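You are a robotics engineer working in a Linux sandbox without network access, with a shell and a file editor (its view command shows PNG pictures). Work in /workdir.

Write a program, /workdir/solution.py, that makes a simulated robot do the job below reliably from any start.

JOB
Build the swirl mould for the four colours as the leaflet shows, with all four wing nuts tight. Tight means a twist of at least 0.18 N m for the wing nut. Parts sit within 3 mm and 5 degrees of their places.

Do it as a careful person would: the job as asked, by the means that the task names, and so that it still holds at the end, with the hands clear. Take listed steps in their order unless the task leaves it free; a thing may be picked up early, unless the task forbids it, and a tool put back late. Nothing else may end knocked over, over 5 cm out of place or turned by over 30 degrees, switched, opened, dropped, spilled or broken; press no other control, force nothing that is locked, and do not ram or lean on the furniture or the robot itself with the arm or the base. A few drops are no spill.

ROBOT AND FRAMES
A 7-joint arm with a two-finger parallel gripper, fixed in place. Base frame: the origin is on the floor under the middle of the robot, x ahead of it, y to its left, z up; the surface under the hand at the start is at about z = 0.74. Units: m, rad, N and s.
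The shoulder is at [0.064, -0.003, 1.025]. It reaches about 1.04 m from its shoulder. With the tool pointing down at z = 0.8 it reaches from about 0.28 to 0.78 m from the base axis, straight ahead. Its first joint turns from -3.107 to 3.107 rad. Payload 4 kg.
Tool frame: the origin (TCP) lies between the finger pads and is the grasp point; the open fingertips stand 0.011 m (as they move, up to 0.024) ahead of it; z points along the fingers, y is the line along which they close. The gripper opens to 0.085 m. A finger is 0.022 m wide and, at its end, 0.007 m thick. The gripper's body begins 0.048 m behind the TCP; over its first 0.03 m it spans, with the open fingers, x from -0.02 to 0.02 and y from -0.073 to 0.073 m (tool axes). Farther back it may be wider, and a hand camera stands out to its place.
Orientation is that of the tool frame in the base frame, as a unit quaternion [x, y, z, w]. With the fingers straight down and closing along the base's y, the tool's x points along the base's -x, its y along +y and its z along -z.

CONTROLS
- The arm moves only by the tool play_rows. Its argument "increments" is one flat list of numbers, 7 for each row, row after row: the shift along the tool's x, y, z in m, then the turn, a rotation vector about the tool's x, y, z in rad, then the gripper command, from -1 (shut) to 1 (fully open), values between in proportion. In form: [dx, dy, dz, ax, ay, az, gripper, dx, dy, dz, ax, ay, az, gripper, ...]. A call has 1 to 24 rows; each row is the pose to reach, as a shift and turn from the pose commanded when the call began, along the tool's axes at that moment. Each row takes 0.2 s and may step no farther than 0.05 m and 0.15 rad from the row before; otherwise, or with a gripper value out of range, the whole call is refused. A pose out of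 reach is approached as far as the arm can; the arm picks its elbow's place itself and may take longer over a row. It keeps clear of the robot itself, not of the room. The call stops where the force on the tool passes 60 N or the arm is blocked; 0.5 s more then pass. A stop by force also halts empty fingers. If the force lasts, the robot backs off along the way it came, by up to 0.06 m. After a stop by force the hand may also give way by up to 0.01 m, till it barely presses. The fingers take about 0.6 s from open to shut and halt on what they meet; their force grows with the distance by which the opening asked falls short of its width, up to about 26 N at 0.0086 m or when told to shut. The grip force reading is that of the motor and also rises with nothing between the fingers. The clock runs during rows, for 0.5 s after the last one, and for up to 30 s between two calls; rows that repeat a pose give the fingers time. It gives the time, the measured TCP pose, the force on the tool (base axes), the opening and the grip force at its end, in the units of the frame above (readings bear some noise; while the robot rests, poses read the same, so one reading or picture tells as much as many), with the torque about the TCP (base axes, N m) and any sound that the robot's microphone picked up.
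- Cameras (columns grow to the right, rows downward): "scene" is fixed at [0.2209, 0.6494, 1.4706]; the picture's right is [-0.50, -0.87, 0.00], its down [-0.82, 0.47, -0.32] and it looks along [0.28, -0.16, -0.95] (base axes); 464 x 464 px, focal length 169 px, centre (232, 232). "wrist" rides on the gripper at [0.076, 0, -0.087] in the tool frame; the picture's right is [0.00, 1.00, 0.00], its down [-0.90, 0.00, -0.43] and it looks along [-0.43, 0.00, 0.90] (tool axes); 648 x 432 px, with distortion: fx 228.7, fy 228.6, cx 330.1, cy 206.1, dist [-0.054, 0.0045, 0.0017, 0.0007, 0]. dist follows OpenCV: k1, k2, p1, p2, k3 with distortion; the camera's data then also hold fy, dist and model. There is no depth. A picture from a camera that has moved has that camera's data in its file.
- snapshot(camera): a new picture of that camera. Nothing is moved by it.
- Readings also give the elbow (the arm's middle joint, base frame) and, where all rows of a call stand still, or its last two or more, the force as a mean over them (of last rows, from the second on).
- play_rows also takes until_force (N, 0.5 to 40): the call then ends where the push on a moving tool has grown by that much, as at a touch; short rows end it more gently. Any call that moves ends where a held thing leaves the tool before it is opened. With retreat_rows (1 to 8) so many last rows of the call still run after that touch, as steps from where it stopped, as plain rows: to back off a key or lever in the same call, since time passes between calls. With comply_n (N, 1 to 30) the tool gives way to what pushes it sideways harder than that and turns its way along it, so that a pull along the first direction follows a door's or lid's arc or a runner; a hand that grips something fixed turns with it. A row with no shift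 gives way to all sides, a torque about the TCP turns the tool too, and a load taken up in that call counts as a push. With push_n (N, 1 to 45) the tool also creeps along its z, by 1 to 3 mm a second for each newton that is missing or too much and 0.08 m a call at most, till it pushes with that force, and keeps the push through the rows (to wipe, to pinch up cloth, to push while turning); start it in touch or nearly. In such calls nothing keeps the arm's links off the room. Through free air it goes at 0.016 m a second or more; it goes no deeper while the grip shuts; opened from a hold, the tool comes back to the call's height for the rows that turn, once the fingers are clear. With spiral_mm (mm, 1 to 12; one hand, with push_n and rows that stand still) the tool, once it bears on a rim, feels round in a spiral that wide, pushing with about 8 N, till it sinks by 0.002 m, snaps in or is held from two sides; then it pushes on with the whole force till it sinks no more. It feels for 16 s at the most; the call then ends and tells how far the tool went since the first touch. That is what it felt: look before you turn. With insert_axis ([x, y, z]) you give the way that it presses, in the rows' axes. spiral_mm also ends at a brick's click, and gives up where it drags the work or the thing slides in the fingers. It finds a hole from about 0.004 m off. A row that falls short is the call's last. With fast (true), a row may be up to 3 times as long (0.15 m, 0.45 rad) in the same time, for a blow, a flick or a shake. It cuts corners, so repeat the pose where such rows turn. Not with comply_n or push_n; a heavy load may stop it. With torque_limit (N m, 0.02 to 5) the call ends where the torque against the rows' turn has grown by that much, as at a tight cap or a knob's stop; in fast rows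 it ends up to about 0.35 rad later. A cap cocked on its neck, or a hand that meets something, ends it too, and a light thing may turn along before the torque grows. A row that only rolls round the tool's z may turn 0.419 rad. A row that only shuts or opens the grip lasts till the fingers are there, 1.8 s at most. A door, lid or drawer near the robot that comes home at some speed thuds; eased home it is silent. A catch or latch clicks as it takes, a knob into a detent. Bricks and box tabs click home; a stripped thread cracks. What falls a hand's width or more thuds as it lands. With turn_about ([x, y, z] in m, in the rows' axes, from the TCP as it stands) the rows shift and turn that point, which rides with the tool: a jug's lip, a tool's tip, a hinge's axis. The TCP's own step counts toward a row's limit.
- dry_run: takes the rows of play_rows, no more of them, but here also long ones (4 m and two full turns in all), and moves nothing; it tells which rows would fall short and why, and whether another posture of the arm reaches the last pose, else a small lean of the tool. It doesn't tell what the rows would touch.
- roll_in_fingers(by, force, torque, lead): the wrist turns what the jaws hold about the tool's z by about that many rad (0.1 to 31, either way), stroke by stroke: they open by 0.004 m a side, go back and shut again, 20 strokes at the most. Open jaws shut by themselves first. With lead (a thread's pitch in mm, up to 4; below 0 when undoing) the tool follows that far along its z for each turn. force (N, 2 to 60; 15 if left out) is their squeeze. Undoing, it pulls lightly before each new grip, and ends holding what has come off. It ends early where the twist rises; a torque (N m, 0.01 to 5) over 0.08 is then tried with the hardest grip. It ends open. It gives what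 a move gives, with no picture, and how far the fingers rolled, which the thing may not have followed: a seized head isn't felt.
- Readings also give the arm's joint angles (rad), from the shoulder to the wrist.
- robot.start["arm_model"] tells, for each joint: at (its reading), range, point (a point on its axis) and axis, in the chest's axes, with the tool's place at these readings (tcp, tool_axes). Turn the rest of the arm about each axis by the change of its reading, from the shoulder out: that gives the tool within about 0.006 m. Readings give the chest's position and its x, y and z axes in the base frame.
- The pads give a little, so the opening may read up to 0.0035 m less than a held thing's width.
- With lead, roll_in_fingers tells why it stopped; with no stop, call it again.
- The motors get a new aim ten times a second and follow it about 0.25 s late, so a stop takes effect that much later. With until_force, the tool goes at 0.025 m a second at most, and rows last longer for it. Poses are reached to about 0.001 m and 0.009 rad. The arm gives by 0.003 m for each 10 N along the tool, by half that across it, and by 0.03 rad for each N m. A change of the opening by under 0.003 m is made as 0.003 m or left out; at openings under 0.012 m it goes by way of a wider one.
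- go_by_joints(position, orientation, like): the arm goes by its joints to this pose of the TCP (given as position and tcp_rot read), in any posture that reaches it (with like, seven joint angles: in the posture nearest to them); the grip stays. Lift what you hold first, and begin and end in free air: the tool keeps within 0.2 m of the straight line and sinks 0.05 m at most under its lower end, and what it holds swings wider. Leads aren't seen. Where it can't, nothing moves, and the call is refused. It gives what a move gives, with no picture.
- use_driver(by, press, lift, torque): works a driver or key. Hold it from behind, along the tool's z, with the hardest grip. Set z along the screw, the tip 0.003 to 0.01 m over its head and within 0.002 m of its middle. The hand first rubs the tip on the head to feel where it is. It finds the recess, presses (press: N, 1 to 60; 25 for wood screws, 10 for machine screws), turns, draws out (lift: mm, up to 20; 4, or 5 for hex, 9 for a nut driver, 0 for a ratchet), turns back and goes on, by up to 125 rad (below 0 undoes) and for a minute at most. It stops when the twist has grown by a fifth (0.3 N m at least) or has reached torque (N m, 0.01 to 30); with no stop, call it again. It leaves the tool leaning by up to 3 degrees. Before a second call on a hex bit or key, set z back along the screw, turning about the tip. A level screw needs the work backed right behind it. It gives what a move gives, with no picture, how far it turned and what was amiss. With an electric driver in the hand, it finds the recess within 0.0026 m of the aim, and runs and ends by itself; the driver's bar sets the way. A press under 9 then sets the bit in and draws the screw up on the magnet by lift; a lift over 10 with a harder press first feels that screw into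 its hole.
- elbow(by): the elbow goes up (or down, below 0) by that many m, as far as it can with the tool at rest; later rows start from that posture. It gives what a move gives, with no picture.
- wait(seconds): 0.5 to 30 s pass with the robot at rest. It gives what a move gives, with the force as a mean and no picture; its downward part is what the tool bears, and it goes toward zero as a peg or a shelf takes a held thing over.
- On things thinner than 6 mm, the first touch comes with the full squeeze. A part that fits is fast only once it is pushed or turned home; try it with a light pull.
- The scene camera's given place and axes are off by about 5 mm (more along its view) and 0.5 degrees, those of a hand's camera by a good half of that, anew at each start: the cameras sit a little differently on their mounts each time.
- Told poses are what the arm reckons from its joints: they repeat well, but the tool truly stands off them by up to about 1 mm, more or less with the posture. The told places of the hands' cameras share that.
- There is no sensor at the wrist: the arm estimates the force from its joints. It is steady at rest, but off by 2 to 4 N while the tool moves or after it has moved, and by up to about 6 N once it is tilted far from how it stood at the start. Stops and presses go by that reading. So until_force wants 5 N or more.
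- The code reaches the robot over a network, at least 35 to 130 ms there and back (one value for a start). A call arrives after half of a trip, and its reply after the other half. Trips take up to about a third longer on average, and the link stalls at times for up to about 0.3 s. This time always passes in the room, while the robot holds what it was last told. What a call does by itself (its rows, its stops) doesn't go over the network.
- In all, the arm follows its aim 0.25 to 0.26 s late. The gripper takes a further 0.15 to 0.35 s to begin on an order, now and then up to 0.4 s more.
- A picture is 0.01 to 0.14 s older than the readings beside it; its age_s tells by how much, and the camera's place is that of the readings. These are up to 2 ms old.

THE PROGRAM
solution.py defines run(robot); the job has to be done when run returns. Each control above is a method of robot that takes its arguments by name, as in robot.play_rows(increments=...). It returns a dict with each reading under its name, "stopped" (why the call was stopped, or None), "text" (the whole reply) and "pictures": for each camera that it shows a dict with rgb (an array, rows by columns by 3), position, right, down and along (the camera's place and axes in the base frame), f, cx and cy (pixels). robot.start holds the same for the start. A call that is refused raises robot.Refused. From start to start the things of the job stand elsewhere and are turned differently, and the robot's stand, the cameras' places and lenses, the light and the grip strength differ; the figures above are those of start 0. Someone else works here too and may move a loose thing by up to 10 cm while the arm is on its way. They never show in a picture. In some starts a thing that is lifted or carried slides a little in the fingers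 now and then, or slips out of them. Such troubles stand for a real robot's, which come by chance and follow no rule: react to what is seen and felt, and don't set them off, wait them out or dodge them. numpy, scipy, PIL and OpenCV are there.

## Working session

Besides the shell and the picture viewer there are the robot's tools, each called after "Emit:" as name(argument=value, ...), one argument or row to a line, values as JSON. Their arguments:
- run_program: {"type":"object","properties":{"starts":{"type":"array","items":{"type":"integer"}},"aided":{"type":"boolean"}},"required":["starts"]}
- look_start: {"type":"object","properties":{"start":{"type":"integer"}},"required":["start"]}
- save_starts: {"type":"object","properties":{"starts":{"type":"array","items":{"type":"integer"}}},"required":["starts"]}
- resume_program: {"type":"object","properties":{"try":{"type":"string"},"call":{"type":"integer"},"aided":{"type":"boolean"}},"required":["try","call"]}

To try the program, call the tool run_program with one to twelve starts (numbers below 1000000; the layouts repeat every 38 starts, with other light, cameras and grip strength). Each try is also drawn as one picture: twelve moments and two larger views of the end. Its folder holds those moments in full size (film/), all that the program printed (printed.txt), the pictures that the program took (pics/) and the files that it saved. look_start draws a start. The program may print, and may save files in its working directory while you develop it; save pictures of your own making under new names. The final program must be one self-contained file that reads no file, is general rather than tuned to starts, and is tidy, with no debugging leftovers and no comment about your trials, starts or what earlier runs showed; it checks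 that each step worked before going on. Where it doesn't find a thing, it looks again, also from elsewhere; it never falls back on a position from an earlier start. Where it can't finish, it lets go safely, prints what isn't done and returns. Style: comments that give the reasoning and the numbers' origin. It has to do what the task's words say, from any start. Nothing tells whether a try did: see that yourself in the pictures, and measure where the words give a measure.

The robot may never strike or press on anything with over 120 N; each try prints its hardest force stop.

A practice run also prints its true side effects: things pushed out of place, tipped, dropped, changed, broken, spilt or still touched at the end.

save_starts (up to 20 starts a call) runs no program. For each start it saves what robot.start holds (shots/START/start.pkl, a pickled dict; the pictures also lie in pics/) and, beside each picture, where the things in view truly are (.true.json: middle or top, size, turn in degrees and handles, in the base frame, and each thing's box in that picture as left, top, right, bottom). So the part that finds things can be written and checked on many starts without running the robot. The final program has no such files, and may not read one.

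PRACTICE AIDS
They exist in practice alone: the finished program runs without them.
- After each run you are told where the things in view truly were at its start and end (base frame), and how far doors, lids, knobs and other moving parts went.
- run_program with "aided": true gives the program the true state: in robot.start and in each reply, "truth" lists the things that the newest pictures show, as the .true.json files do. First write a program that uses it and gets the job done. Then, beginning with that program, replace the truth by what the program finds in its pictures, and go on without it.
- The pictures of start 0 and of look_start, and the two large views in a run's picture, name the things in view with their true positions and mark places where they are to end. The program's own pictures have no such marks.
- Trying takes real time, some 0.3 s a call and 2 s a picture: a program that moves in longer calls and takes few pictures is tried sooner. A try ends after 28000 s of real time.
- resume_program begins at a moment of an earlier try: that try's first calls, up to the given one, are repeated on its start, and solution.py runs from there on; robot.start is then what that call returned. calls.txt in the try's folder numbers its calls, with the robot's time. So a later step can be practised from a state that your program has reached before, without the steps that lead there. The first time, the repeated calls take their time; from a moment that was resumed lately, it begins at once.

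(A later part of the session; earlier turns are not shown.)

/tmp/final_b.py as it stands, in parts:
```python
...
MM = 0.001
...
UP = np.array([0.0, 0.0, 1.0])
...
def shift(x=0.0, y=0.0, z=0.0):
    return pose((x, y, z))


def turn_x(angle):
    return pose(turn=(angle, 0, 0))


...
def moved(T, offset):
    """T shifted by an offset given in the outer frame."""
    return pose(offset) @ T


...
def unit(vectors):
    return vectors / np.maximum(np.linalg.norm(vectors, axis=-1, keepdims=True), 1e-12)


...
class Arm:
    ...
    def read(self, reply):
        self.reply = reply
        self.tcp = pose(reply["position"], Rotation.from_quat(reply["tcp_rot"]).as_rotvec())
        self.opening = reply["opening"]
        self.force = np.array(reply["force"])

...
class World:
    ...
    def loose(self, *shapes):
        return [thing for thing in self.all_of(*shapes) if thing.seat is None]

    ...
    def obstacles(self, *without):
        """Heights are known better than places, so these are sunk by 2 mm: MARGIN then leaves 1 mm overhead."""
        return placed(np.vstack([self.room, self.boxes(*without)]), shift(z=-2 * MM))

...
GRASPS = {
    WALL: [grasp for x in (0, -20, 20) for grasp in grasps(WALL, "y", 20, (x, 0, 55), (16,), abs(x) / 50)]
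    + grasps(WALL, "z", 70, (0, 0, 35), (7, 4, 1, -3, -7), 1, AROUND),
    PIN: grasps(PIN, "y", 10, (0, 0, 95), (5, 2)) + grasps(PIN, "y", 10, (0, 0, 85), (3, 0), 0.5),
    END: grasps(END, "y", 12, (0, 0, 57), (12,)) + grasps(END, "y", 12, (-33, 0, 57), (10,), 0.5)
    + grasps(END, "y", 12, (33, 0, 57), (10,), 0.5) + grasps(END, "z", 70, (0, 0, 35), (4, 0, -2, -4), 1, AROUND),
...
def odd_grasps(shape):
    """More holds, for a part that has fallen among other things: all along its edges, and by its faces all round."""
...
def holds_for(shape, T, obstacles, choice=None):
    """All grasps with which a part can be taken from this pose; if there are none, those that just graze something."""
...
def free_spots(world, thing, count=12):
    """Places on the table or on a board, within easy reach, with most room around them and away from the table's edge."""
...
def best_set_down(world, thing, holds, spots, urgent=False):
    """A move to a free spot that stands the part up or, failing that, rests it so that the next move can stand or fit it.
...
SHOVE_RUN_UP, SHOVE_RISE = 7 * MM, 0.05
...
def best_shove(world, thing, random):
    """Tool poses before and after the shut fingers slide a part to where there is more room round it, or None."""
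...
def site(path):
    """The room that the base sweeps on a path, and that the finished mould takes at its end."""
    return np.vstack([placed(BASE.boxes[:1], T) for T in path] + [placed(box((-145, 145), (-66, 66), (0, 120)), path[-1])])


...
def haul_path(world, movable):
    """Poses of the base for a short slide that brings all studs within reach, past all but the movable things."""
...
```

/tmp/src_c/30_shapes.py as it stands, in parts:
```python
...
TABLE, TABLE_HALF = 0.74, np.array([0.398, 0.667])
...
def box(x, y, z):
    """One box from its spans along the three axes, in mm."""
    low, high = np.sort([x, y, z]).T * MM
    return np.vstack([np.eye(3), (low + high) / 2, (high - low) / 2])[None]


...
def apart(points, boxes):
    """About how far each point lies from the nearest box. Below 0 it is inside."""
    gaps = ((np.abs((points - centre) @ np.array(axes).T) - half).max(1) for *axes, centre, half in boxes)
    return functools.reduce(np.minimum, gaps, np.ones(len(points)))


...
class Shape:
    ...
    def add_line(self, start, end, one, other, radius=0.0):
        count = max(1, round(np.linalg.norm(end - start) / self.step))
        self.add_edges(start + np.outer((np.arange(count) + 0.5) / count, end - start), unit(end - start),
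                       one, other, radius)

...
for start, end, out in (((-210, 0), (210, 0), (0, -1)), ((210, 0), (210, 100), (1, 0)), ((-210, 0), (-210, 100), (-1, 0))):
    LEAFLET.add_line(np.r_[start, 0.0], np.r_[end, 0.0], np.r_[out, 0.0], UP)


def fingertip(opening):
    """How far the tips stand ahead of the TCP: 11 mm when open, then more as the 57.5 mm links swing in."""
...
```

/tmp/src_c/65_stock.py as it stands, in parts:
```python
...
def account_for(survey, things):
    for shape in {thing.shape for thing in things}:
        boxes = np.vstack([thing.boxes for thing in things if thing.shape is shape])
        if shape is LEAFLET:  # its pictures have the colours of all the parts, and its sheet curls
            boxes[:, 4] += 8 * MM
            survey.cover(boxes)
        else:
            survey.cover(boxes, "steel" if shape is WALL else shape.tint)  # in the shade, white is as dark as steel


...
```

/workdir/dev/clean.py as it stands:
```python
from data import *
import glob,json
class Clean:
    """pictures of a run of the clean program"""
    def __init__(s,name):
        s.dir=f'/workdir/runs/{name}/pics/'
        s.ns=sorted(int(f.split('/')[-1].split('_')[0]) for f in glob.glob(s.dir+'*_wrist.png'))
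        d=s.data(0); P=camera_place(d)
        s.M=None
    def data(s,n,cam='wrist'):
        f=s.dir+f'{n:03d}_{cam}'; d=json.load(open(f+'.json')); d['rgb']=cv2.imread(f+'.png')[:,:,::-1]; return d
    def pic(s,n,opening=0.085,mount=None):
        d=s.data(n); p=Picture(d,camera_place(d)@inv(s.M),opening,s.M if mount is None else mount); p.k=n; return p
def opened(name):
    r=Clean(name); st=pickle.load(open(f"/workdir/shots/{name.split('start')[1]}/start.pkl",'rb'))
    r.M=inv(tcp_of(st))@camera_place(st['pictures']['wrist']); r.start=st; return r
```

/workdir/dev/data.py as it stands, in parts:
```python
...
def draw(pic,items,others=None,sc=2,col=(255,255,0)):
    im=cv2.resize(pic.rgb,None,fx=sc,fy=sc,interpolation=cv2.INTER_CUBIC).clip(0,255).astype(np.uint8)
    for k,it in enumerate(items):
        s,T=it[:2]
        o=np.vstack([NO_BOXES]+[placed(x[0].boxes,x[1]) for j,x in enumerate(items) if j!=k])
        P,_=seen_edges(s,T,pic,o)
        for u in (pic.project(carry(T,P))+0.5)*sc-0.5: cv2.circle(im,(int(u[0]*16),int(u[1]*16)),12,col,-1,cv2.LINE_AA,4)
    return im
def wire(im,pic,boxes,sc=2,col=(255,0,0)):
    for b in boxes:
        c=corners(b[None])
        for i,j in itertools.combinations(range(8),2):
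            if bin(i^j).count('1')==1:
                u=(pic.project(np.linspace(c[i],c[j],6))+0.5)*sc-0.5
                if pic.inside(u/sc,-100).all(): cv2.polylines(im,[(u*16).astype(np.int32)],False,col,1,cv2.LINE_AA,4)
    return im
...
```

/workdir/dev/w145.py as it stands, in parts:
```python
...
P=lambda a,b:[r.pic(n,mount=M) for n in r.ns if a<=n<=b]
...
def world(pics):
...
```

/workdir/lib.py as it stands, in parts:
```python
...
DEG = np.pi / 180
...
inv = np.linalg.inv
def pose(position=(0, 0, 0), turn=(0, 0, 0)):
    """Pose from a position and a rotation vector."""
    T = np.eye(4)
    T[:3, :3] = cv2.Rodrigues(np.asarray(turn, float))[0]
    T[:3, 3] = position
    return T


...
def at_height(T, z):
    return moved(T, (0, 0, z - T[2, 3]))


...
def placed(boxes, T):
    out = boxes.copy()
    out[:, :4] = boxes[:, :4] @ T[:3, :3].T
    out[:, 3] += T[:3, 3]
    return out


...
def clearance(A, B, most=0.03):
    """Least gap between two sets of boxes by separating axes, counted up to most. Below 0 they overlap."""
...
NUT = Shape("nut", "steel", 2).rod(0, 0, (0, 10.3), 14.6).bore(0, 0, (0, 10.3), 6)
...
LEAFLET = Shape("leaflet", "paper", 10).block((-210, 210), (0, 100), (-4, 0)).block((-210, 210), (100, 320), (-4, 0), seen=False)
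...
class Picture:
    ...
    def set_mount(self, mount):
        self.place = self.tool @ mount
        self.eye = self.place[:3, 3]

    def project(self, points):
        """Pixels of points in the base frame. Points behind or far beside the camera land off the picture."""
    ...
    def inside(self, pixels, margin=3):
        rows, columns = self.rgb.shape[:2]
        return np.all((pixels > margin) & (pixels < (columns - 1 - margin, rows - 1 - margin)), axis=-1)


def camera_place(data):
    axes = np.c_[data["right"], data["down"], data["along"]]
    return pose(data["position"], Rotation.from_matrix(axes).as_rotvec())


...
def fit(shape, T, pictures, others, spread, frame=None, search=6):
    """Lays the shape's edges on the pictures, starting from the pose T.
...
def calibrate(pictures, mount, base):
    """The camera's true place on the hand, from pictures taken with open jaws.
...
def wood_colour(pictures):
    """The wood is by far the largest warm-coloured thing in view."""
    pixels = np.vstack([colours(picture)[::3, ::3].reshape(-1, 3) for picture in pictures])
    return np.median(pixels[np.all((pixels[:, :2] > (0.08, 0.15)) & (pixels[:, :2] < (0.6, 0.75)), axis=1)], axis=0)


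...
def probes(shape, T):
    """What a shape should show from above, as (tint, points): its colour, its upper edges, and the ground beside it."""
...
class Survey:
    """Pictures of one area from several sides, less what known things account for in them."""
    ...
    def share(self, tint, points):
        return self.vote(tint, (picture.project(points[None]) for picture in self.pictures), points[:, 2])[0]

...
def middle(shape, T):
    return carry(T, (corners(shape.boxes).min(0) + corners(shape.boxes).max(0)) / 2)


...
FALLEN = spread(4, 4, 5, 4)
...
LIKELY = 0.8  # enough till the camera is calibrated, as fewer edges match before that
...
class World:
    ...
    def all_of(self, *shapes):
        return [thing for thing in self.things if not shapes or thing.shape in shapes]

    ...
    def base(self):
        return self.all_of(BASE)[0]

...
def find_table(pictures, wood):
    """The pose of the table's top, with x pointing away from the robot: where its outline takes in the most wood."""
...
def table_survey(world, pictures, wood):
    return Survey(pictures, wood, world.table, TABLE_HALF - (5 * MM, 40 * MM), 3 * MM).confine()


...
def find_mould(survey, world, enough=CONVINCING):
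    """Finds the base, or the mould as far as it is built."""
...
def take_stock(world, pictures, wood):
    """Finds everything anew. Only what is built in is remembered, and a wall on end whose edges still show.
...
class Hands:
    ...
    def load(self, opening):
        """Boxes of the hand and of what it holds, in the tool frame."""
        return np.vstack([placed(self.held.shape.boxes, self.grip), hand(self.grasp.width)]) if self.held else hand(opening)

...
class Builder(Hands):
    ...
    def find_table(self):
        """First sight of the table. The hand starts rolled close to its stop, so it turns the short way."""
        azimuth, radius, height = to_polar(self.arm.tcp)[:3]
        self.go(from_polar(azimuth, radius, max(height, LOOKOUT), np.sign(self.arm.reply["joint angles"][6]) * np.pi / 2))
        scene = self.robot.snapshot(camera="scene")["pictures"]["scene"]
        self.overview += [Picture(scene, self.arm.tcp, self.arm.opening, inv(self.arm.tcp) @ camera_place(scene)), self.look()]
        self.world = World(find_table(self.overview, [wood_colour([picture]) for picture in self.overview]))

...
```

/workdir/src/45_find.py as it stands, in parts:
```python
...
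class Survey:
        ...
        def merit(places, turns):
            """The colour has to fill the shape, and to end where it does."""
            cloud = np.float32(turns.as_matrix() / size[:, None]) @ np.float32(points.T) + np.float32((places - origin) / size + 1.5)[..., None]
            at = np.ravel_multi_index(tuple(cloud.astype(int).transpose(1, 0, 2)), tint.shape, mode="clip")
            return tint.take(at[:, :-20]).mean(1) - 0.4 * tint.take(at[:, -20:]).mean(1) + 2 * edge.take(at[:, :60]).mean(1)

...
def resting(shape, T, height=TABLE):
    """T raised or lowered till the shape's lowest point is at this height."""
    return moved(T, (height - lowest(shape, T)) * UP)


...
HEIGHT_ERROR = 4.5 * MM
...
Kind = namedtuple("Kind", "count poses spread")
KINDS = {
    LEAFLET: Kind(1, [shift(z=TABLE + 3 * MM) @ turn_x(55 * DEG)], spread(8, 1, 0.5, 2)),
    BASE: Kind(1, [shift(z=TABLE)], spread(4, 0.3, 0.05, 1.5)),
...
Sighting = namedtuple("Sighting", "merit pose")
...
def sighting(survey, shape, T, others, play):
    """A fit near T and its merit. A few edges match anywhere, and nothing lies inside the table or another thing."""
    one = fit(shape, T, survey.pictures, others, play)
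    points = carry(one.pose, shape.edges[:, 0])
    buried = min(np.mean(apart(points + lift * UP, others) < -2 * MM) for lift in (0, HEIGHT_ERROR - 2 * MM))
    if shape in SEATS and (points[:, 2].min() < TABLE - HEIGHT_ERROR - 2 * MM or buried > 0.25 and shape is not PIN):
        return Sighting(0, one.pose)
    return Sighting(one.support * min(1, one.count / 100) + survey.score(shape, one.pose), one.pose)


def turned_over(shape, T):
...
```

```bash
cd /workdir; sed -n 330,462p src/50_plan.py; sed -n 50,142p src/60_mould.py
```

```text
    """Poses of a divider that stands in its board's holders, or that lies across them with room under its tab."""
    if upright:
        local = [seat_at(x, y, BOARD_TOP, yaw) for x, y, yaw in itertools.product(SLOTS_X, (0, -20, 20), (-90, 90))]
    else:
        local = [seat_at(x, y, SLOT_TOP + 1.5, yaw) @ turn_x(tilt * DEG) @ shift(z=-35 * MM)
                 for x, y, yaw, tilt in itertools.product((46, 84), (-30, 0, 30), (-90, 90), (-90, 90))]
    boards = world.all_of(DIVIDER_BOARD)
    others = world.boxes(thing, *boards)
    return [board.pose @ T for board in boards for T in local if clearance(placed(DIVIDER.boxes, board.pose @ T), others) > 1.5 * MM]


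def best_set_down(world, thing, holds, spots, urgent=False):
    """A move to a free spot that stands the part up or, failing that, rests it so that the next move can stand or fit it.

    A divider can stand only in its holders. If it is urgent that the part leaves its place, any rest will do.
    """
    shape, obstacles = thing.shape, np.vstack([world.obstacles(thing), world.keep_out[-1:]])
    if shape is DIVIDER:
        standing = [at_holders(world, thing, True)]
        rests = [(at_holders(world, thing, False), standing[0])]
    else:
        standing = [[T for tilt in TILTS.get(shape, (0,)) for T in set_down_poses(world, thing, spot, turn_x(tilt * DEG))]
                    for spot in spots]
        rests = []
    for goals in standing:
        if move := best_move(shape, holds, goals, PULL_OUT, obstacles):
            return move
    elsewhere = ((set_down_poses(world, thing, spot, rest), goals)
                 for rest in RESTS[shape] for spot, goals in zip(spots, itertools.cycle(standing)))
    for poses, goals in itertools.chain(rests, elsewhere):
        while move := best_move(shape, holds, poses, PULL_OUT, obstacles):
            then = holds_for(shape, move.leave.part, obstacles)
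            if (urgent or best_move(shape, then, goals, PULL_OUT, obstacles)
                    or any(best_fitting(world, thing, then, seat) for seat in open_seats(world, shape))):
                return move
            poses = [T for T in poses if not within(nearest_like(shape, T, move.leave.part), move.leave.part, 0.05, 20 * DEG)]
    return None


SHOVE_RUN_UP, SHOVE_RISE = 7 * MM, 0.05


def slides(world, thing):
    """The ways and lengths by which a part can be slid without meeting anything, each with a merit before it."""
    def merit(T, length):
        """Room above and beside the part counts; so do the reach that it asks for and the length of the slide."""
        own = placed(shape.boxes, resting(shape, T, min(lowest(shape, T), TABLE + PLATE * MM)))
        above = np.vstack([placed(own, shift(z=height)) for height in (0.012, 0.04, 0.07)])
        reach = np.hypot(*(middle(shape, T) - SHOULDER)[:2])
        return clearance(above, obstacles, 0.06) - max(0, reach - 0.64) / 2 - length / 12

    shape, obstacles = thing.shape, world.obstacles(thing)
    least = min(0, clearance(thing.boxes, obstacles)) - MM
    inside = min(BRINK / 2, world.from_edge(middle(shape, thing.pose)))
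    axes = [heading(axis) for axis in thing.pose[:3, :3].T if abs(axis[2]) < 0.7] + [heading(world.base.pose[:3, 0])]
    for angle in np.unique(np.round([wrap(axis + turn * DEG) for axis in axes for turn in range(0, 360, 45)], 1)):
        way = turn_z(angle)[:3, 0]
        for length in range(5, 230, 5):
            T = moved(thing.pose, length * MM * way)
            if clearance(placed(shape.boxes, T), obstacles) < least or world.from_edge(middle(shape, T)) < inside:
                break
            if length % 25 == 0:
                yield merit(T, length * MM), way, length * MM


def behind(thing, way):
    """Poses of the shut hand, the most upright first, from which it meets a part after a short run along the way."""
    centre = middle(thing.shape, thing.pose)
    heights = [TABLE + (level + 1.5) * MM for level in (0, BOARD_TOP, PLATE)] + [centre[2] - 1.5 * MM]
    slants = sorted(itertools.product((0, -20, 20, -40, 40), (0, -15, 15, -30, 30)), key=np.linalg.norm)
    for (lean, tilt), turn, height in itertools.product(slants, (0, np.pi), sorted(heights, key=lambda z: abs(z - centre[2] + 3 * MM))):
        T = pose(centre, heading(way) * UP) @ turn_x(tilt * DEG) @ turn_y(np.pi - lean * DEG) @ turn_z(turn) @ shift(z=-fingertip(0))
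        T = moved(T, (height - carry(T, hand_corners(0))[:, 2].min()) * UP)
        if joints(T) is not None and clearance(placed(hand(0), T), thing.boxes) < -MM:
            while (room := clearance(placed(hand(0), T), thing.boxes)) < SHOVE_RUN_UP - MM:
                T = moved(T, (room - SHOVE_RUN_UP) * way)
            yield T


def best_shove(world, thing, random):
    """Tool poses before and after the shut fingers slide a part to where there is more room round it, or None."""
    obstacles = world.obstacles(thing)
    for _, way, length in sorted(slides(world, thing), key=lambda slide: random.normal(0, 0.004) - slide[0]):
        for start in behind(thing, way):
            path = [moved(start, far * way) for far in spaced(0, length + SHOVE_RUN_UP, 0.015)]
            over_ends = [moved(end, rise * UP) for end in (start, path[-1]) for rise in (SHOVE_RISE / 2, SHOVE_RISE)]
            if all(joints(T) is not None and clearance(placed(hand(0), T), obstacles, 2 * MARGIN) >= MARGIN for T in path + over_ends):
                return start, path[-1]
    return None


def nearest_like(shape, T, other):
    """The look-alike of the pose T that is nearest to the other."""
    return min(look_alikes(shape, [T]), key=lambda like: gap(like, other)[1])


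def climb(T, height, radius):
    """Poses from T up to a height, and at last drawn in to the radius. A joint that nears its stop stays there."""
    poses = [T]
    for z in spaced(T[2, 3], max(height, T[2, 3]), 0.02)[1:]:
        before, angles = solve(poses[-1]), solve(at_height(poses[-1], z))
        poses.append(tool_at(np.clip(before + wrap(angles - before), JOINT_LOW, JOINT_HIGH)))
    polar = to_polar(poses[-1])
    polar[1] = min(polar[1], radius)
    return poses + [from_polar(*polar)]


def route(start, goal, load, obstacles):
    """Rows up, across and down that keep the load (boxes in the tool frame) clear, or None."""
    def room(T):
        return clearance(placed(load, T), obstacles, 0.02)

    def level(T):
        return T[2, 3] + OVERHEAD - corners(placed(load, T))[:, 2].min()

    def fine(poses, least):
        angles = [joints(T, SLACK) for T in poses[1:]]
        return (all(a is not None for a in angles) and np.abs(np.diff(angles, axis=0)).max(initial=0) < 0.7
                and all(room(T) > least for T in poses))

    # Beside something tall, the hand may have to draw back along its fingers first, or to go round it.
    bulges = np.random.default_rng(0).normal(size=(12, 7)) * (0.1, 0.15, 0, 0.2, 0.3, 0.3, 0.3)
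    for bulge, back, extra, radius in itertools.product([0, *bulges], (0, 2), (0, 0.04, 0.09, 0.16), (1, 0.58, 0.46)):
        up, down = ([T @ shift(z=-0.03 * i) for i in range(back)] + climb(T @ shift(z=-0.03 * back), level(T) + extra, radius)
                    for T in (start, goal))
        if fine(up, min(room(start), 0.012) - 2 * MM) and fine(down, min(room(goal), 0.012) - 2 * MM):
            across = [at_height(T, max(T[2, 3], level(T))) for T in arc(up[-1], down[-1], bulge)]
            if fine(across, min(room(up[-1]), room(down[-1])) - 5 * MM):
                # The arm lags and would cut the corners, so it gets a row to catch up at each.
                return rows_along(up) + [up[-1]] + rows_along(across) + [down[-1]] + rows_along(down[::-1])
    return None


    (x0, y0, _), (x1, y1, _) = offsets
    return T @ shift((x0 + x1) / 2, (y0 + y1) / 2) @ turn_z((y1 - y0) / (2 * half) if half else 0)


def due(world):
    """The kind of part that the leaflet asks for next, or None."""
    return next((shape for shape in SEATS if open_seats(world, shape)), None)


def best_fitting(world, thing, holds, seat):
    """The cheapest move of a part into a seat, or None. A nut is left where its thread begins, at any turn."""
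    shape, T = thing.shape, world.base.pose @ seat
    goals = [T @ pose(THREAD * UP, spin * DEG * UP) for spin in range(0, 180, 20)] if shape is NUT else [T]
    return best_move(shape, holds, goals, ENTRY[shape] + HOVER - (goals[0] - T)[2, 3], world.obstacles(thing))


def pairing(world, shape):
    """Loose parts matched with open seats so that the last one too can be put in; the easiest pair first."""
    things, seats = world.loose(shape), open_seats(world, shape)
    costs = np.full((len(things), len(seats)), 99.0)
    for i, thing in enumerate(things):
        holds = holds_for(shape, thing.pose, world.obstacles(thing))
        for j, seat in enumerate(seats):
            move = best_fitting(world, thing, holds, seat)
            costs[i, j] = move.cost if move else costs[i, j]
    return [(things[i], seats[j]) for i, j in sorted(zip(*linear_sum_assignment(costs)), key=lambda pair: costs[pair])]


def lying_on(world, thing):
    """The loose parts that would be lifted along with this one."""
    return world.touched_by(np.vstack([placed(thing.boxes, shift(z=rise)) for rise in spaced(3 * MM, PULL_OUT, 0.01)]), thing)


def blocking(world, thing):
    """The loose parts near this one without which there would be more holds on it, the worst first."""
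    def holds(*without):
        return len(holds_for(thing.shape, thing.pose, world.obstacles(thing, *without)))

    near = [other for other in world.loose(*SEATS) if other is not thing and clearance(other.boxes, thing.boxes, 0.1) < 0.06]
    return sorted((other for other in near if holds(other) > holds()), key=holds, reverse=True)


def lying_on_mould(world):
    return world.touched_by(placed(box((-145, 145), (-66, 66), (PLATE, 130)), world.base.pose), None)


def site(path):
    """The room that the base sweeps on a path, and that the finished mould takes at its end."""
    return np.vstack([placed(BASE.boxes[:1], T) for T in path] + [placed(box((-145, 145), (-66, 66), (0, 120)), path[-1])])


def crowded(world, thing):
    """Whether a small part lies in the mould's way, or so near that its walls would keep the hand from it."""
    def ease(*more):
        holds = holds_for(thing.shape, thing.pose, np.vstack([world.obstacles(thing), *more]))
        return min((hold.grasp.cost + hold.take.cost for hold in holds), default=np.inf)

    room = clearance(thing.boxes, world.keep_out, 0.1)
    return room < (CROWDED if abs(thing.pose[2, 2]) < 0.7 else 0.01) or room < 0.1 and ease(world.keep_out) > ease() + 0.6


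def stud_reach(T):
    return np.hypot(*(carry(T, [(x * MM, y * MM, 0) for x, y in STUDS]) - SHOULDER)[:, :2].T).max()


def haul_path(world, movable):
    """Poses of the base for a short slide that brings all studs within reach, past all but the movable things."""
    start = world.base.pose
    # The mould is easy to hold while it is empty, so it is slid then, with room to spare for later nudges.
    if stud_reach(start) <= SCREW_REACH - (0 if world.built(PIN) else 6 * MM):
        return [start]
    boxes = np.vstack([world.boxes(*world.built(), *movable), world.clutter])
    least = min(4 * MM, clearance(placed(BASE.boxes, start), boxes) - 0.5 * MM)
    along, aside = (world.table[:3, axis] for axis in (0, 1))

    def slid(pull, side, turn):
        return moved(start @ turn_z(turn), side * aside - pull * along)

    def free(T):
        plate = placed(BASE.boxes, T)
        return clearance(plate, boxes, 0.01) > least and world.ground(corners(plate[:1]), 0.001) == TABLE

    options = itertools.product(np.arange(0, 0.25, 0.01), np.arange(-20, 21) * 4 * MM, np.arange(-30, 31) * 2 * DEG)
    for pull, side, turn in sorted(options, key=lambda option: np.hypot(np.hypot(*option[:2]), 0.1 * option[2])):
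        goal = slid(pull, side, turn)
        if stud_reach(goal) < SCREW_REACH - 0.018 and free(goal):  # the mould lags behind the hand by up to 12 mm
            for via in (slid(share * pull, side, turn) for share in (1, 0.5, 0)):
                path = rows_along([start, via, goal], 0.01)
                if all(free(T) for T in path):
                    return path
    raise Trouble("there is no room to bring the mould within reach")
```

```bash
cd /workdir/dev; cat > t_145g.py <<'E'
from w145 import *
T0=pickle.load(open('/tmp/T145.pkl','rb'))
pics=P(994,1022); w=world(pics)
o=lib.sighting; log=[]
def s2(survey,shape,T,others,play):
    s=o(survey,shape,T,others,play)
    if shape is NUT: log.append((s.merit,s.pose,survey,others))
    return s
lib.sighting=s2
so=Survey.spots
def sp(*a): x=so(*a); print(x); return x
Survey.spots=sp
take_stock(w,pics,wood)
log.sort(key=lambda x:-x[0])
for m,T,sv,ot in log[:12]: print(round(m,2),middle(NUT,T),round(np.arccos(T[2,2])/DEG),fit(NUT,T,pics,ot,FALLEN,search=0)[1:],[round(float(sv.share(t,p).mean()),2) for t,p in probes(NUT,T)],clearance(placed(NUT.boxes,T),w.all_of(LEAFLET)[0].boxes))
ims=[]
L=w.all_of(LEAFLET)[0]; print(L.pose)
for p in pics:
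    if p.inside(p.project(np.array([0.605,0.763,0.765])),-20): ims.append(wire(draw(p,[(NUT,log[0][1])],sc=1),p,L.boxes,sc=1))
cv2.imwrite('/tmp/a.png',np.hstack(ims[:3])[:,:,::-1])
pickle.dump([(t.shape.name,t.pose,t.seat) for t in w.things],open('/tmp/w145.pkl','wb'))
E
OMP_NUM_THREADS=1 python t_145g.py
```

```text
mould (np.float64(0.6521913147888734), 4997) [np.float64(0.77), np.float64(0.64), np.float64(0.62), np.float64(0.2)]
[[0.824 0.033 0.752]
 [0.578 0.716 0.752]
 [0.627 0.786 0.752]]
[[0.568 0.71  0.76 ]
 [0.612 0.776 0.76 ]
 [0.633 0.763 0.76 ]]
1.15 [0.605 0.763 0.764] 154 (np.float64(0.46835443037974683), 79) [0.33, 0.33, 0.29] 0.03
1.14 [0.62  0.774 0.755] 154 (np.float64(0.48717948717948717), 78) [0.33, 0.33, 0.33] 0.03
1.14 [0.593 0.755 0.771] 153 (np.float64(0.4177215189873418), 79) [0.29, 0.16, 0.26] 0.03
1.08 [0.613 0.772 0.758] 150 (np.float64(0.422680412371134), 97) [0.33, 0.33, 0.38] 0.03
1.06 [0.483 0.669 0.842] 154 (np.float64(0.36633663366336633), 101) [0.31, 0.12, 0.33] 0.03
1.04 [0.484 0.672 0.841] 152 (np.float64(0.3956043956043956), 91) [0.08, 0.08, 0.41] 0.03
1.02 [0.82  0.031 0.75 ] 62 (np.float64(0.5329815303430079), 379) [0.31, 0.44, 0.33] 0.03
1.02 [ 0.747 -0.075  0.874] 159 (np.float64(0.5403726708074534), 161) [0.06, 0.36, 0.59] 0.03
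1.01 [0.618 0.775 0.755] 154 (np.float64(0.5416666666666666), 120) [0.33, 0.33, 0.34] 0.03
0.99 [0.639 0.785 0.75 ] 61 (np.float64(0.3958333333333333), 96) [0.31, 0.32, 0.32] 0.03
0.98 [0.617 0.775 0.756] 151 (np.float64(0.5217391304347826), 115) [0.33, 0.32, 0.36] 0.03
0.95 [0.611 0.771 0.758] 136 (np.float64(0.3103448275862069), 87) [0.33, 0.32, 0.35] 0.03
[[ 0.832  0.323 -0.451  0.715]
 [-0.555  0.479 -0.68   0.532]
 [-0.004  0.816  0.578  0.745]
 [ 0.     0.     0.     1.   ]]
```

View /tmp/a.png

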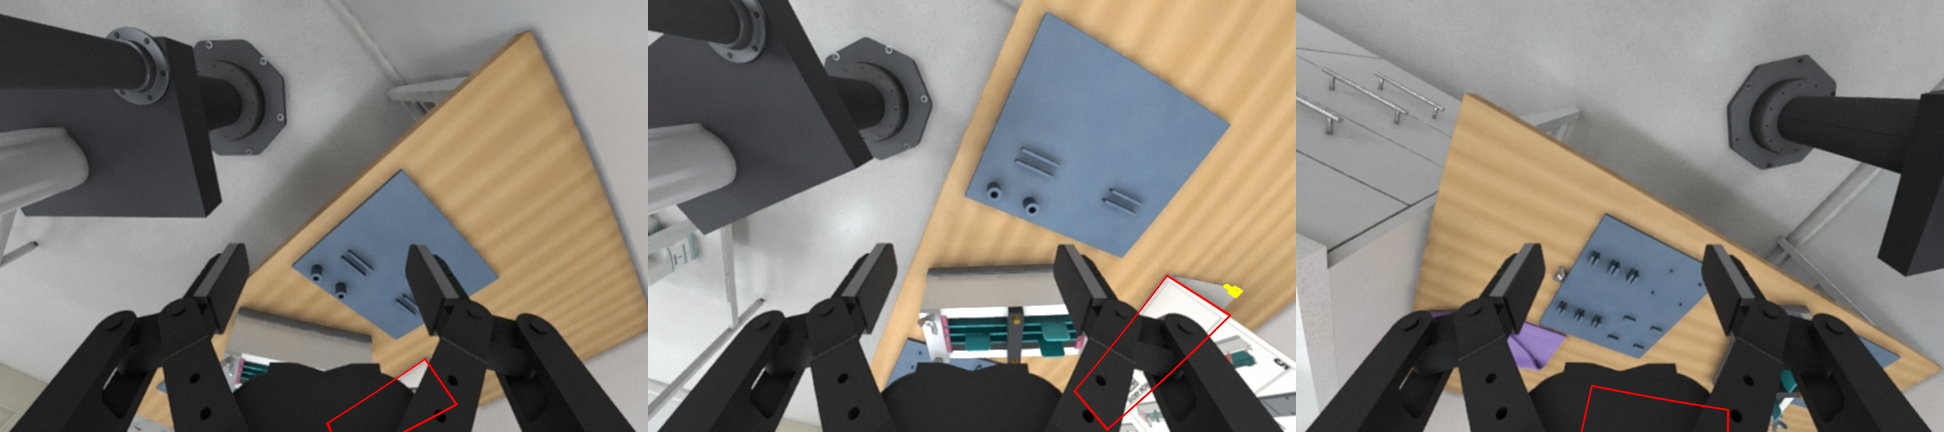

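```bash
cd /workdir; python - <<'E'
p='src/45_find.py'; s=open(p).read()
s=s.replace('''    """A fit near T and its merit. A few edges match anywhere, and nothing lies inside the table or another thing."""
''','''    """A fit near T and its merit. A few edges match anywhere, and nothing lies inside the table or another thing.

    A nut is small enough to match somewhere in the air; higher than a board's holders, it has to lie on something known.
    """
''')
s=s.replace('''        return Sighting(0, one.pose)
    return Sighting(one.support''','''        return Sighting(0, one.pose)
    if shape is NUT and points[:, 2].min() > TABLE + 0.04 and apart(points, others).min() > 2 * HEIGHT_ERROR:
        return Sighting(0, one.pose)
    return Sighting(one.support''')
s=s.replace('''KINDS = {
    LEAFLET: Kind(1, [shift(z=TABLE + 3 * MM) @ turn_x(55 * DEG)]''','''KINDS = {
    LEAFLET: Kind(1, [shift(z=TABLE + 3 * MM) @ turn_x(LEAFLET_SLOPE)]''')
open(p,'w').write(s)
p='src/30_shapes.py'; s=open(p).read()
s=s.replace('''    LEAFLET.add_line(np.r_[start, 0.0], np.r_[end, 0.0], np.r_[out, 0.0], UP)
''','''    LEAFLET.add_line(np.r_[start, 0.0], np.r_[end, 0.0], np.r_[out, 0.0], UP)
LEAFLET_SLOPE = 55 * DEG
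LEAFLET_STAND = placed(box((-210, 210), (0, 190), (-3, 0)), turn_x(-LEAFLET_SLOPE))  # flat on the table, under the sheet
''')
open(p,'w').write(s)
p='src/65_stock.py'; s=open(p).read()
s=s.replace('''        if shape is LEAFLET:  # its pictures have the colours of all the parts, and its sheet curls
''','''        if shape is LEAFLET:  # its pictures have the colours of all the parts, its stand that of steel, and its sheet curls
            boxes = np.vstack([boxes] + [placed(LEAFLET_STAND, thing.pose) for thing in things if thing.shape is shape])
''')
open(p,'w').write(s)
E
./build.sh; diff /tmp/final_b.py solution.py; cd dev; sed -i 's/wire(draw(p,\[(NUT,log\[0\]\[1\])\],sc=1),p,L.boxes,sc=1)/wire(draw(p,[(NUT,log[0][1])],sc=1),p,placed(LEAFLET_STAND,L.pose),sc=1)/' t_145g.py; cat >> t_145g.py <<'E'
n=w.loose(NUT)[0]; n.pose=resting(NUT,T0); w.keep_out=site(haul_path(w,[])); rng=np.random.default_rng(0)
for k in range(4):
    hs=[holds_for(NUT,n.pose,w.obstacles(n),ch) for ch in (GRASPS[NUT],odd_grasps(NUT))]; print(middle(NUT,n.pose),[len(h) for h in hs])
    m=next((m for h in hs if h and (m:=best_set_down(w,n,h,free_spots(w,n),False))),None)
    if m: print('move',m.cost,m.grasp.width,np.arccos(m.leave.part[2,2])/DEG); break
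    a,b=best_shove(w,n,rng); way=(b-a)[:3,3]; n.pose=moved(n.pose,way-SHOVE_RUN_UP*unit(way))
E
OMP_NUM_THREADS=1 python t_145g.py
```

```text
2497 solution.py
458a459,460
> LEAFLET_SLOPE = 55 * DEG
> LEAFLET_STAND = placed(box((-210, 210), (0, 190), (-3, 0)), turn_x(-LEAFLET_SLOPE))  # flat on the table, under the sheet
855a858,866
>     def spots(self, tint, height, others, count):
>         """The clearest places at one height where a patch of a tint, about 15 mm across, stands out from all round it."""
>         layer = self.layer(tint, height)
>         patch, around = (cv2.GaussianBlur(layer, (0, 0), width * MM / self.cell) for width in (4, 10))
>         stands_out = patch - around
>         peaks = (stands_out == ndimage.maximum_filter(stands_out, round(20 * MM / self.cell))) & (stands_out > 0.05)
>         places = (self.floor[peaks] + height * UP)[np.argsort(-stands_out[peaks])]
>         return places[apart(places, others) > 0][:count]
> 
966a978
> NUT_TILTS = (0, 90, 118)  # upright, on the barrel's side, or on the barrel's rim and both wings
971c983
<     LEAFLET: Kind(1, [shift(z=TABLE + 3 * MM) @ turn_x(55 * DEG)], spread(8, 1, 0.5, 2)),
---
>     LEAFLET: Kind(1, [shift(z=TABLE + 3 * MM) @ turn_x(LEAFLET_SLOPE)], spread(8, 1, 0.5, 2)),
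979c991
<     NUT: Kind(4, lying(NUT, 0, 90, 118), spread(3, 4, 8, 10)),
---
>     NUT: Kind(4, lying(NUT, *NUT_TILTS), spread(3, 4, 8, 10)),
985a998
> LIKELY = 0.8  # enough till the camera is calibrated, as fewer edges match before that
989c1002,1005
<     """A fit near T and its merit. A few edges match anywhere, and nothing lies inside the table or another thing."""
---
>     """A fit near T and its merit. A few edges match anywhere, and nothing lies inside the table or another thing.
> 
>     A nut is small enough to match somewhere in the air; higher than a board's holders, it has to lie on something known.
>     """
994a1011,1012
>     if shape is NUT and points[:, 2].min() > TABLE + 0.04 and apart(points, others).min() > 2 * HEIGHT_ERROR:
>         return Sighting(0, one.pose)
1013c1031,1042
< def find(survey, shape, kind, others, hints=()):
---
> def hunts(survey, shape, others):
>     """Lists of further guesses at a part that may have fallen, and lie in any way."""
>     for cue in ("rim of " + shape.tint, "edge"):
>         yield survey.hunt(shape, cue, others)
>     if shape is NUT:
>         # Its wings and sides may mirror the wood. The barrel's end, 12 mm up, then tells its place but not its turn.
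>         yield [resting(NUT, pose(spot, yaw * DEG * UP) @ turn_x(tilt * DEG), ground)
>                for ground in (TABLE, TABLE + BOARD_TOP * MM) for spot in survey.spots("steel", ground + 12 * MM, others, 3)
>                for tilt in NUT_TILTS for yaw in range(0, 360 if tilt else 180, 20)]
> 
> 
> def find(survey, shape, kind, others, hints=(), enough=CONVINCING):
1035,1040c1064,1071
<             for cue in ("rim of " + shape.tint, "edge"):
<                 if best.merit < CLEAR and (cue, len(found)) not in hunted:  # it may have fallen, and lie in any way
<                     hunted.add((cue, len(found)))
<                     rest = survey.without(np.vstack([NO_BOXES] + [placed(shape.boxes, T) for T in found]), shape.tint)
<                     best = best_with(variants(best_with(rest.hunt(shape, cue, others), FALLEN)), FALLEN)
<         found += [best.pose] if best.merit > CONVINCING else []
---
>             if best.merit < CLEAR and len(found) not in hunted:
>                 hunted.add(len(found))
>                 rest = survey.without(np.vstack([NO_BOXES] + [placed(shape.boxes, T) for T in found]), shape.tint)
>                 for poses in hunts(rest, shape, others):
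>                     best = best_with(variants(best_with(poses, np.maximum(kind.spread, FALLEN))), FALLEN)
>                     if best.merit > CLEAR:
>                         break
>         found += [best.pose] if best.merit > enough else []
1700c1731,1732
<         if shape is LEAFLET:  # its pictures have the colours of all the parts, and its sheet curls
---
>         if shape is LEAFLET:  # its pictures have the colours of all the parts, its stand that of steel, and its sheet curls
>             boxes = np.vstack([boxes] + [placed(LEAFLET_STAND, thing.pose) for thing in things if thing.shape is shape])
1707c1739
< def find_mould(survey, world):
---
> def find_mould(survey, world, enough=CONVINCING):
1711c1743
<     found = find(survey, shape, KINDS[BASE], world.boxes(*built), [thing.pose for thing in world.all_of(BASE)])
---
>     found = find(survey, shape, KINDS[BASE], world.boxes(*built), [thing.pose for thing in world.all_of(BASE)], enough)
2251c2283
<             find_mould(table_survey(world, pictures, self.wood), world)
---
>             find_mould(table_survey(world, pictures, self.wood), world, LIKELY)
mould (np.float64(0.6521913147888734), 4997) [np.float64(0.77), np.float64(0.64), np.float64(0.62), np.float64(0.2)]
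[[0.824 0.033 0.752]
 [0.865 0.188 0.752]
 [0.846 0.207 0.752]]
[[0.82  0.029 0.76 ]
 [0.476 0.521 0.76 ]
 [1.155 0.088 0.76 ]]
1.02 [0.82  0.031 0.75 ] 63 (np.float64(0.5349462365591398), 372) [0.33, 0.33, 0.42] 0.03
1.02 [0.82  0.031 0.75 ] 64 (np.float64(0.5349462365591398), 372) [0.33, 0.33, 0.38] 0.03
1.02 [0.82  0.031 0.751] 67 (np.float64(0.49214659685863876), 382) [0.33, 0.33, 0.41] 0.03
1.01 [0.827 0.03  0.749] 123 (np.float64(0.6344827586206897), 435) [0.15, 0.31, 0.48] 0.03
1.0 [0.823 0.031 0.747] 61 (np.float64(0.4723756906077348), 362) [0.33, 0.33, 0.43] 0.03
1.0 [0.82  0.031 0.75 ] 67 (np.float64(0.5), 382) [0.33, 0.33, 0.45] 0.03
0.98 [0.82  0.031 0.75 ] 63 (np.float64(0.529113924050633), 395) [0.33, 0.33, 0.41] 0.03
0.97 [0.82  0.03  0.749] 54 (np.float64(0.49122807017543857), 399) [0.31, 0.32, 0.39] 0.03
0.97 [0.82  0.031 0.749] 67 (np.float64(0.468586387434555), 382) [0.33, 0.33, 0.44] 0.03
0.95 [0.827 0.03  0.747] 114 (np.float64(0.5327510917030568), 458) [0.12, 0.34, 0.45] 0.03
0.94 [0.829 0.029 0.746] 108 (np.float64(0.5366430260047281), 423) [0.13, 0.32, 0.49] 0.03
0.93 [0.829 0.032 0.744] 117 (np.float64(0.4988558352402746), 437) [0.14, 0.36, 0.46] 0.03
[[ 0.832  0.323 -0.451  0.715]
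 [-0.555  0.479 -0.68   0.532]
 [-0.004  0.816  0.578  0.745]
 [ 0.     0.     0.     1.   ]]
[0.827 0.031 0.748] [0, 0]
[ 0.79  -0.003  0.748] [0, 0]
[ 0.782 -0.026  0.748] [0, 0]
[ 0.745 -0.06   0.748] [4, 0]
move 1.8323206563782664 0.0346 90.0
```

View /tmp/a.png

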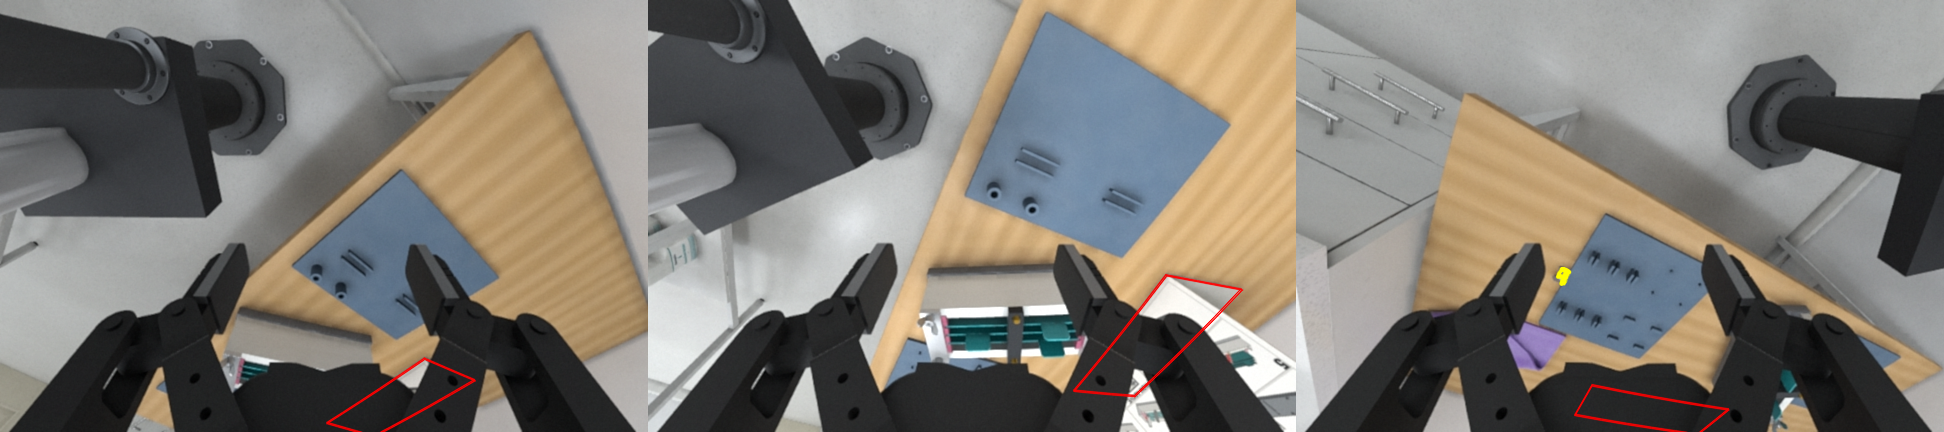

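```bash
cd /workdir/dev; ls ../runs | tail -16; cat > t_first.py <<'E'
from clean import *
import time
for name in sys.argv[1:]:
    t=time.time()
    try: r=opened(name)
    except Exception as e: print(name,e); continue
    p3=r.pic(3); sc=r.data(2,'scene')
    ov=[Picture(sc,p3.tool,0.085,inv(p3.tool)@camera_place(sc)),p3]
    pics=[r.pic(n) for n in r.ns if 4<n<=40]
    pics=[p for p in pics if p.tool[2,3]>1.03][:12]
    wood=wood_colour(pics)
    w=World(find_table(ov+pics,[wood_colour([p]) for p in ov]+[wood]*len(pics)))
    find_mould(table_survey(w,pics,wood),w,LIKELY)
    M=calibrate(pics,r.M,at_height(w.base.pose,TABLE))
    for p in pics: p.set_mount(M)
    take_stock(w,pics,wood)
    print(name,len(pics),len(w.things),round(time.time()-t),'s',[(*middle(NUT,n.pose).round(3).tolist(),round(np.arccos(n.pose[2,2])/DEG),round(float(fit(NUT,n.pose,pics,w.boxes(n),FALLEN,search=0).support),2)) for n in w.loose(NUT)],flush=True)
E
(OMP_NUM_THREADS=1 python t_first.py 040_start147 040_start146 040_start148 040_start149 > /tmp/r1.txt 2>&1 &) ; OMP_NUM_THREADS=1 python t_first.py 040_start150 040_start151 039_start138 039_start142 > /tmp/r2.txt 2>&1; sleep 20; cat /tmp/r1.txt /tmp/r2.txt
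```

```text
037_start135
038_start135
039_start138
039_start139
039_start140
039_start141
039_start142
039_start143
039_start144
040_start145
040_start146
040_start147
040_start148
040_start149
040_start150
040_start151
040_start150 [Errno 2] No such file or directory: '/workdir/shots/150/start.pkl'
040_start151 [Errno 2] No such file or directory: '/workdir/shots/151/start.pkl'
039_start138 [Errno 2] No such file or directory: '/workdir/shots/138/start.pkl'
039_start142 [Errno 2] No such file or directory: '/workdir/shots/142/start.pkl'
```

Emit:
save_starts(
  starts=[138,142,146,148,149,150,151],
)

```text
shots/138: start.pkl, pics/000_scene.true.json, pics/000_wrist.true.json
shots/142: start.pkl, pics/000_scene.true.json, pics/000_wrist.true.json
shots/146: start.pkl, pics/000_scene.true.json, pics/000_wrist.true.json
shots/148: start.pkl, pics/000_scene.true.json, pics/000_wrist.true.json
shots/149: start.pkl, pics/000_scene.true.json, pics/000_wrist.true.json
shots/150: start.pkl, pics/000_scene.true.json, pics/000_wrist.true.json
shots/151: start.pkl, pics/000_scene.true.json, pics/000_wrist.true.json
```

```bash
cd /workdir/dev; while pgrep -f t_first >/dev/null; do sleep 2; done; cat /tmp/r1.txt; (OMP_NUM_THREADS=1 python t_first.py 040_start146 040_start148 040_start149 > /tmp/r3.txt 2>&1 &) ; OMP_NUM_THREADS=1 python t_first.py 040_start150 040_start151 039_start138 039_start142 > /tmp/r2.txt 2>&1; cat /tmp/r3.txt /tmp/r2.txt
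```

```text
040_start147 12 20 51 s [(0.55, 0.13, 0.747, 90, 0.74), (0.637, -0.006, 0.758, 0, 0.74), (0.884, -0.057, 0.747, 96, 0.7), (0.501, -0.023, 0.749, 112, 0.63)]
040_start146 [Errno 2] No such file or directory: '/workdir/shots/146/start.pkl'
040_start148 [Errno 2] No such file or directory: '/workdir/shots/148/start.pkl'
040_start149 [Errno 2] No such file or directory: '/workdir/shots/149/start.pkl'
040_start150 11 20 26 s [(0.26, 0.423, 0.747, 90, 0.79), (0.558, 0.204, 0.755, 89, 0.76), (0.347, 0.307, 0.747, 90, 0.76), (0.44, 0.161, 0.755, 90, 0.72)]
Traceback (most recent call last):
  File "/workdir/dev/t_first.py", line 7, in <module>
    p3=r.pic(3); sc=r.data(2,'scene')
  File "/workdir/dev/clean.py", line 13, in pic
    d=s.data(n); p=Picture(d,camera_place(d)@inv(s.M),opening,s.M if mount is None else mount); p.k=n; return p
  File "/workdir/dev/clean.py", line 11, in data
    f=s.dir+f'{n:03d}_{cam}'; d=json.load(open(f+'.json')); d['rgb']=cv2.imread(f+'.png')[:,:,::-1]; return d
                                          ~~~~^^^^^^^^^^^
FileNotFoundError: [Errno 2] No such file or directory: '/workdir/runs/040_start151/pics/003_wrist.json'
```

```bash
cd /workdir/dev; sed -i "s/p3=r.pic(3); sc=r.data(2,'scene')/k=r.ns[1]; p3=r.pic(k); sc=r.data(k-1,'scene')/; s/if 4<n<=40/if k<n<=44/" t_first.py; OMP_NUM_THREADS=1 python t_first.py 040_start151 039_start138 039_start142 > /tmp/r2.txt 2>&1; cat /tmp/r3.txt /tmp/r2.txt; pgrep -f t_first; cd ..; python -m pyflakes solution.py 2>&1 | head; cp solution.py /tmp/final_c.py
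```

```text
040_start146 9 20 28 s [(0.41, 0.141, 0.747, 90, 0.71), (0.643, 0.077, 0.758, 0, 0.85), (0.34, 0.216, 0.747, 90, 0.73), (0.556, -0.037, 0.747, 90, 0.76)]
Traceback (most recent call last):
  File "/workdir/dev/t_first.py", line 7, in <module>
    p3=r.pic(3); sc=r.data(2,'scene')
  File "/workdir/dev/clean.py", line 13, in pic
    d=s.data(n); p=Picture(d,camera_place(d)@inv(s.M),opening,s.M if mount is None else mount); p.k=n; return p
  File "/workdir/dev/clean.py", line 11, in data
    f=s.dir+f'{n:03d}_{cam}'; d=json.load(open(f+'.json')); d['rgb']=cv2.imread(f+'.png')[:,:,::-1]; return d
                                          ~~~~^^^^^^^^^^^
FileNotFoundError: [Errno 2] No such file or directory: '/workdir/runs/040_start148/pics/003_wrist.json'
040_start151 12 20 27 s [(0.395, -0.403, 0.758, 0, 0.79), (0.292, -0.232, 0.747, 90, 0.73), (0.519, -0.6, 0.748, 89, 0.79), (0.288, -0.358, 0.747, 90, 0.69)]
039_start138 12 20 19 s [(0.396, -0.304, 0.758, 0, 0.83), (0.409, -0.257, 0.755, 90, 0.78), (0.292, -0.118, 0.747, 90, 0.75), (0.326, 0.089, 0.747, 90, 0.73)]
039_start142 12 20 23 s [(0.514, 0.148, 0.747, 90, 0.79), (0.629, 0.038, 0.755, 90, 0.79), (0.358, 0.153, 0.747, 90, 0.73), (0.861, -0.068, 0.747, 90, 0.81)]
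python3.13: No module named pyflakes
```

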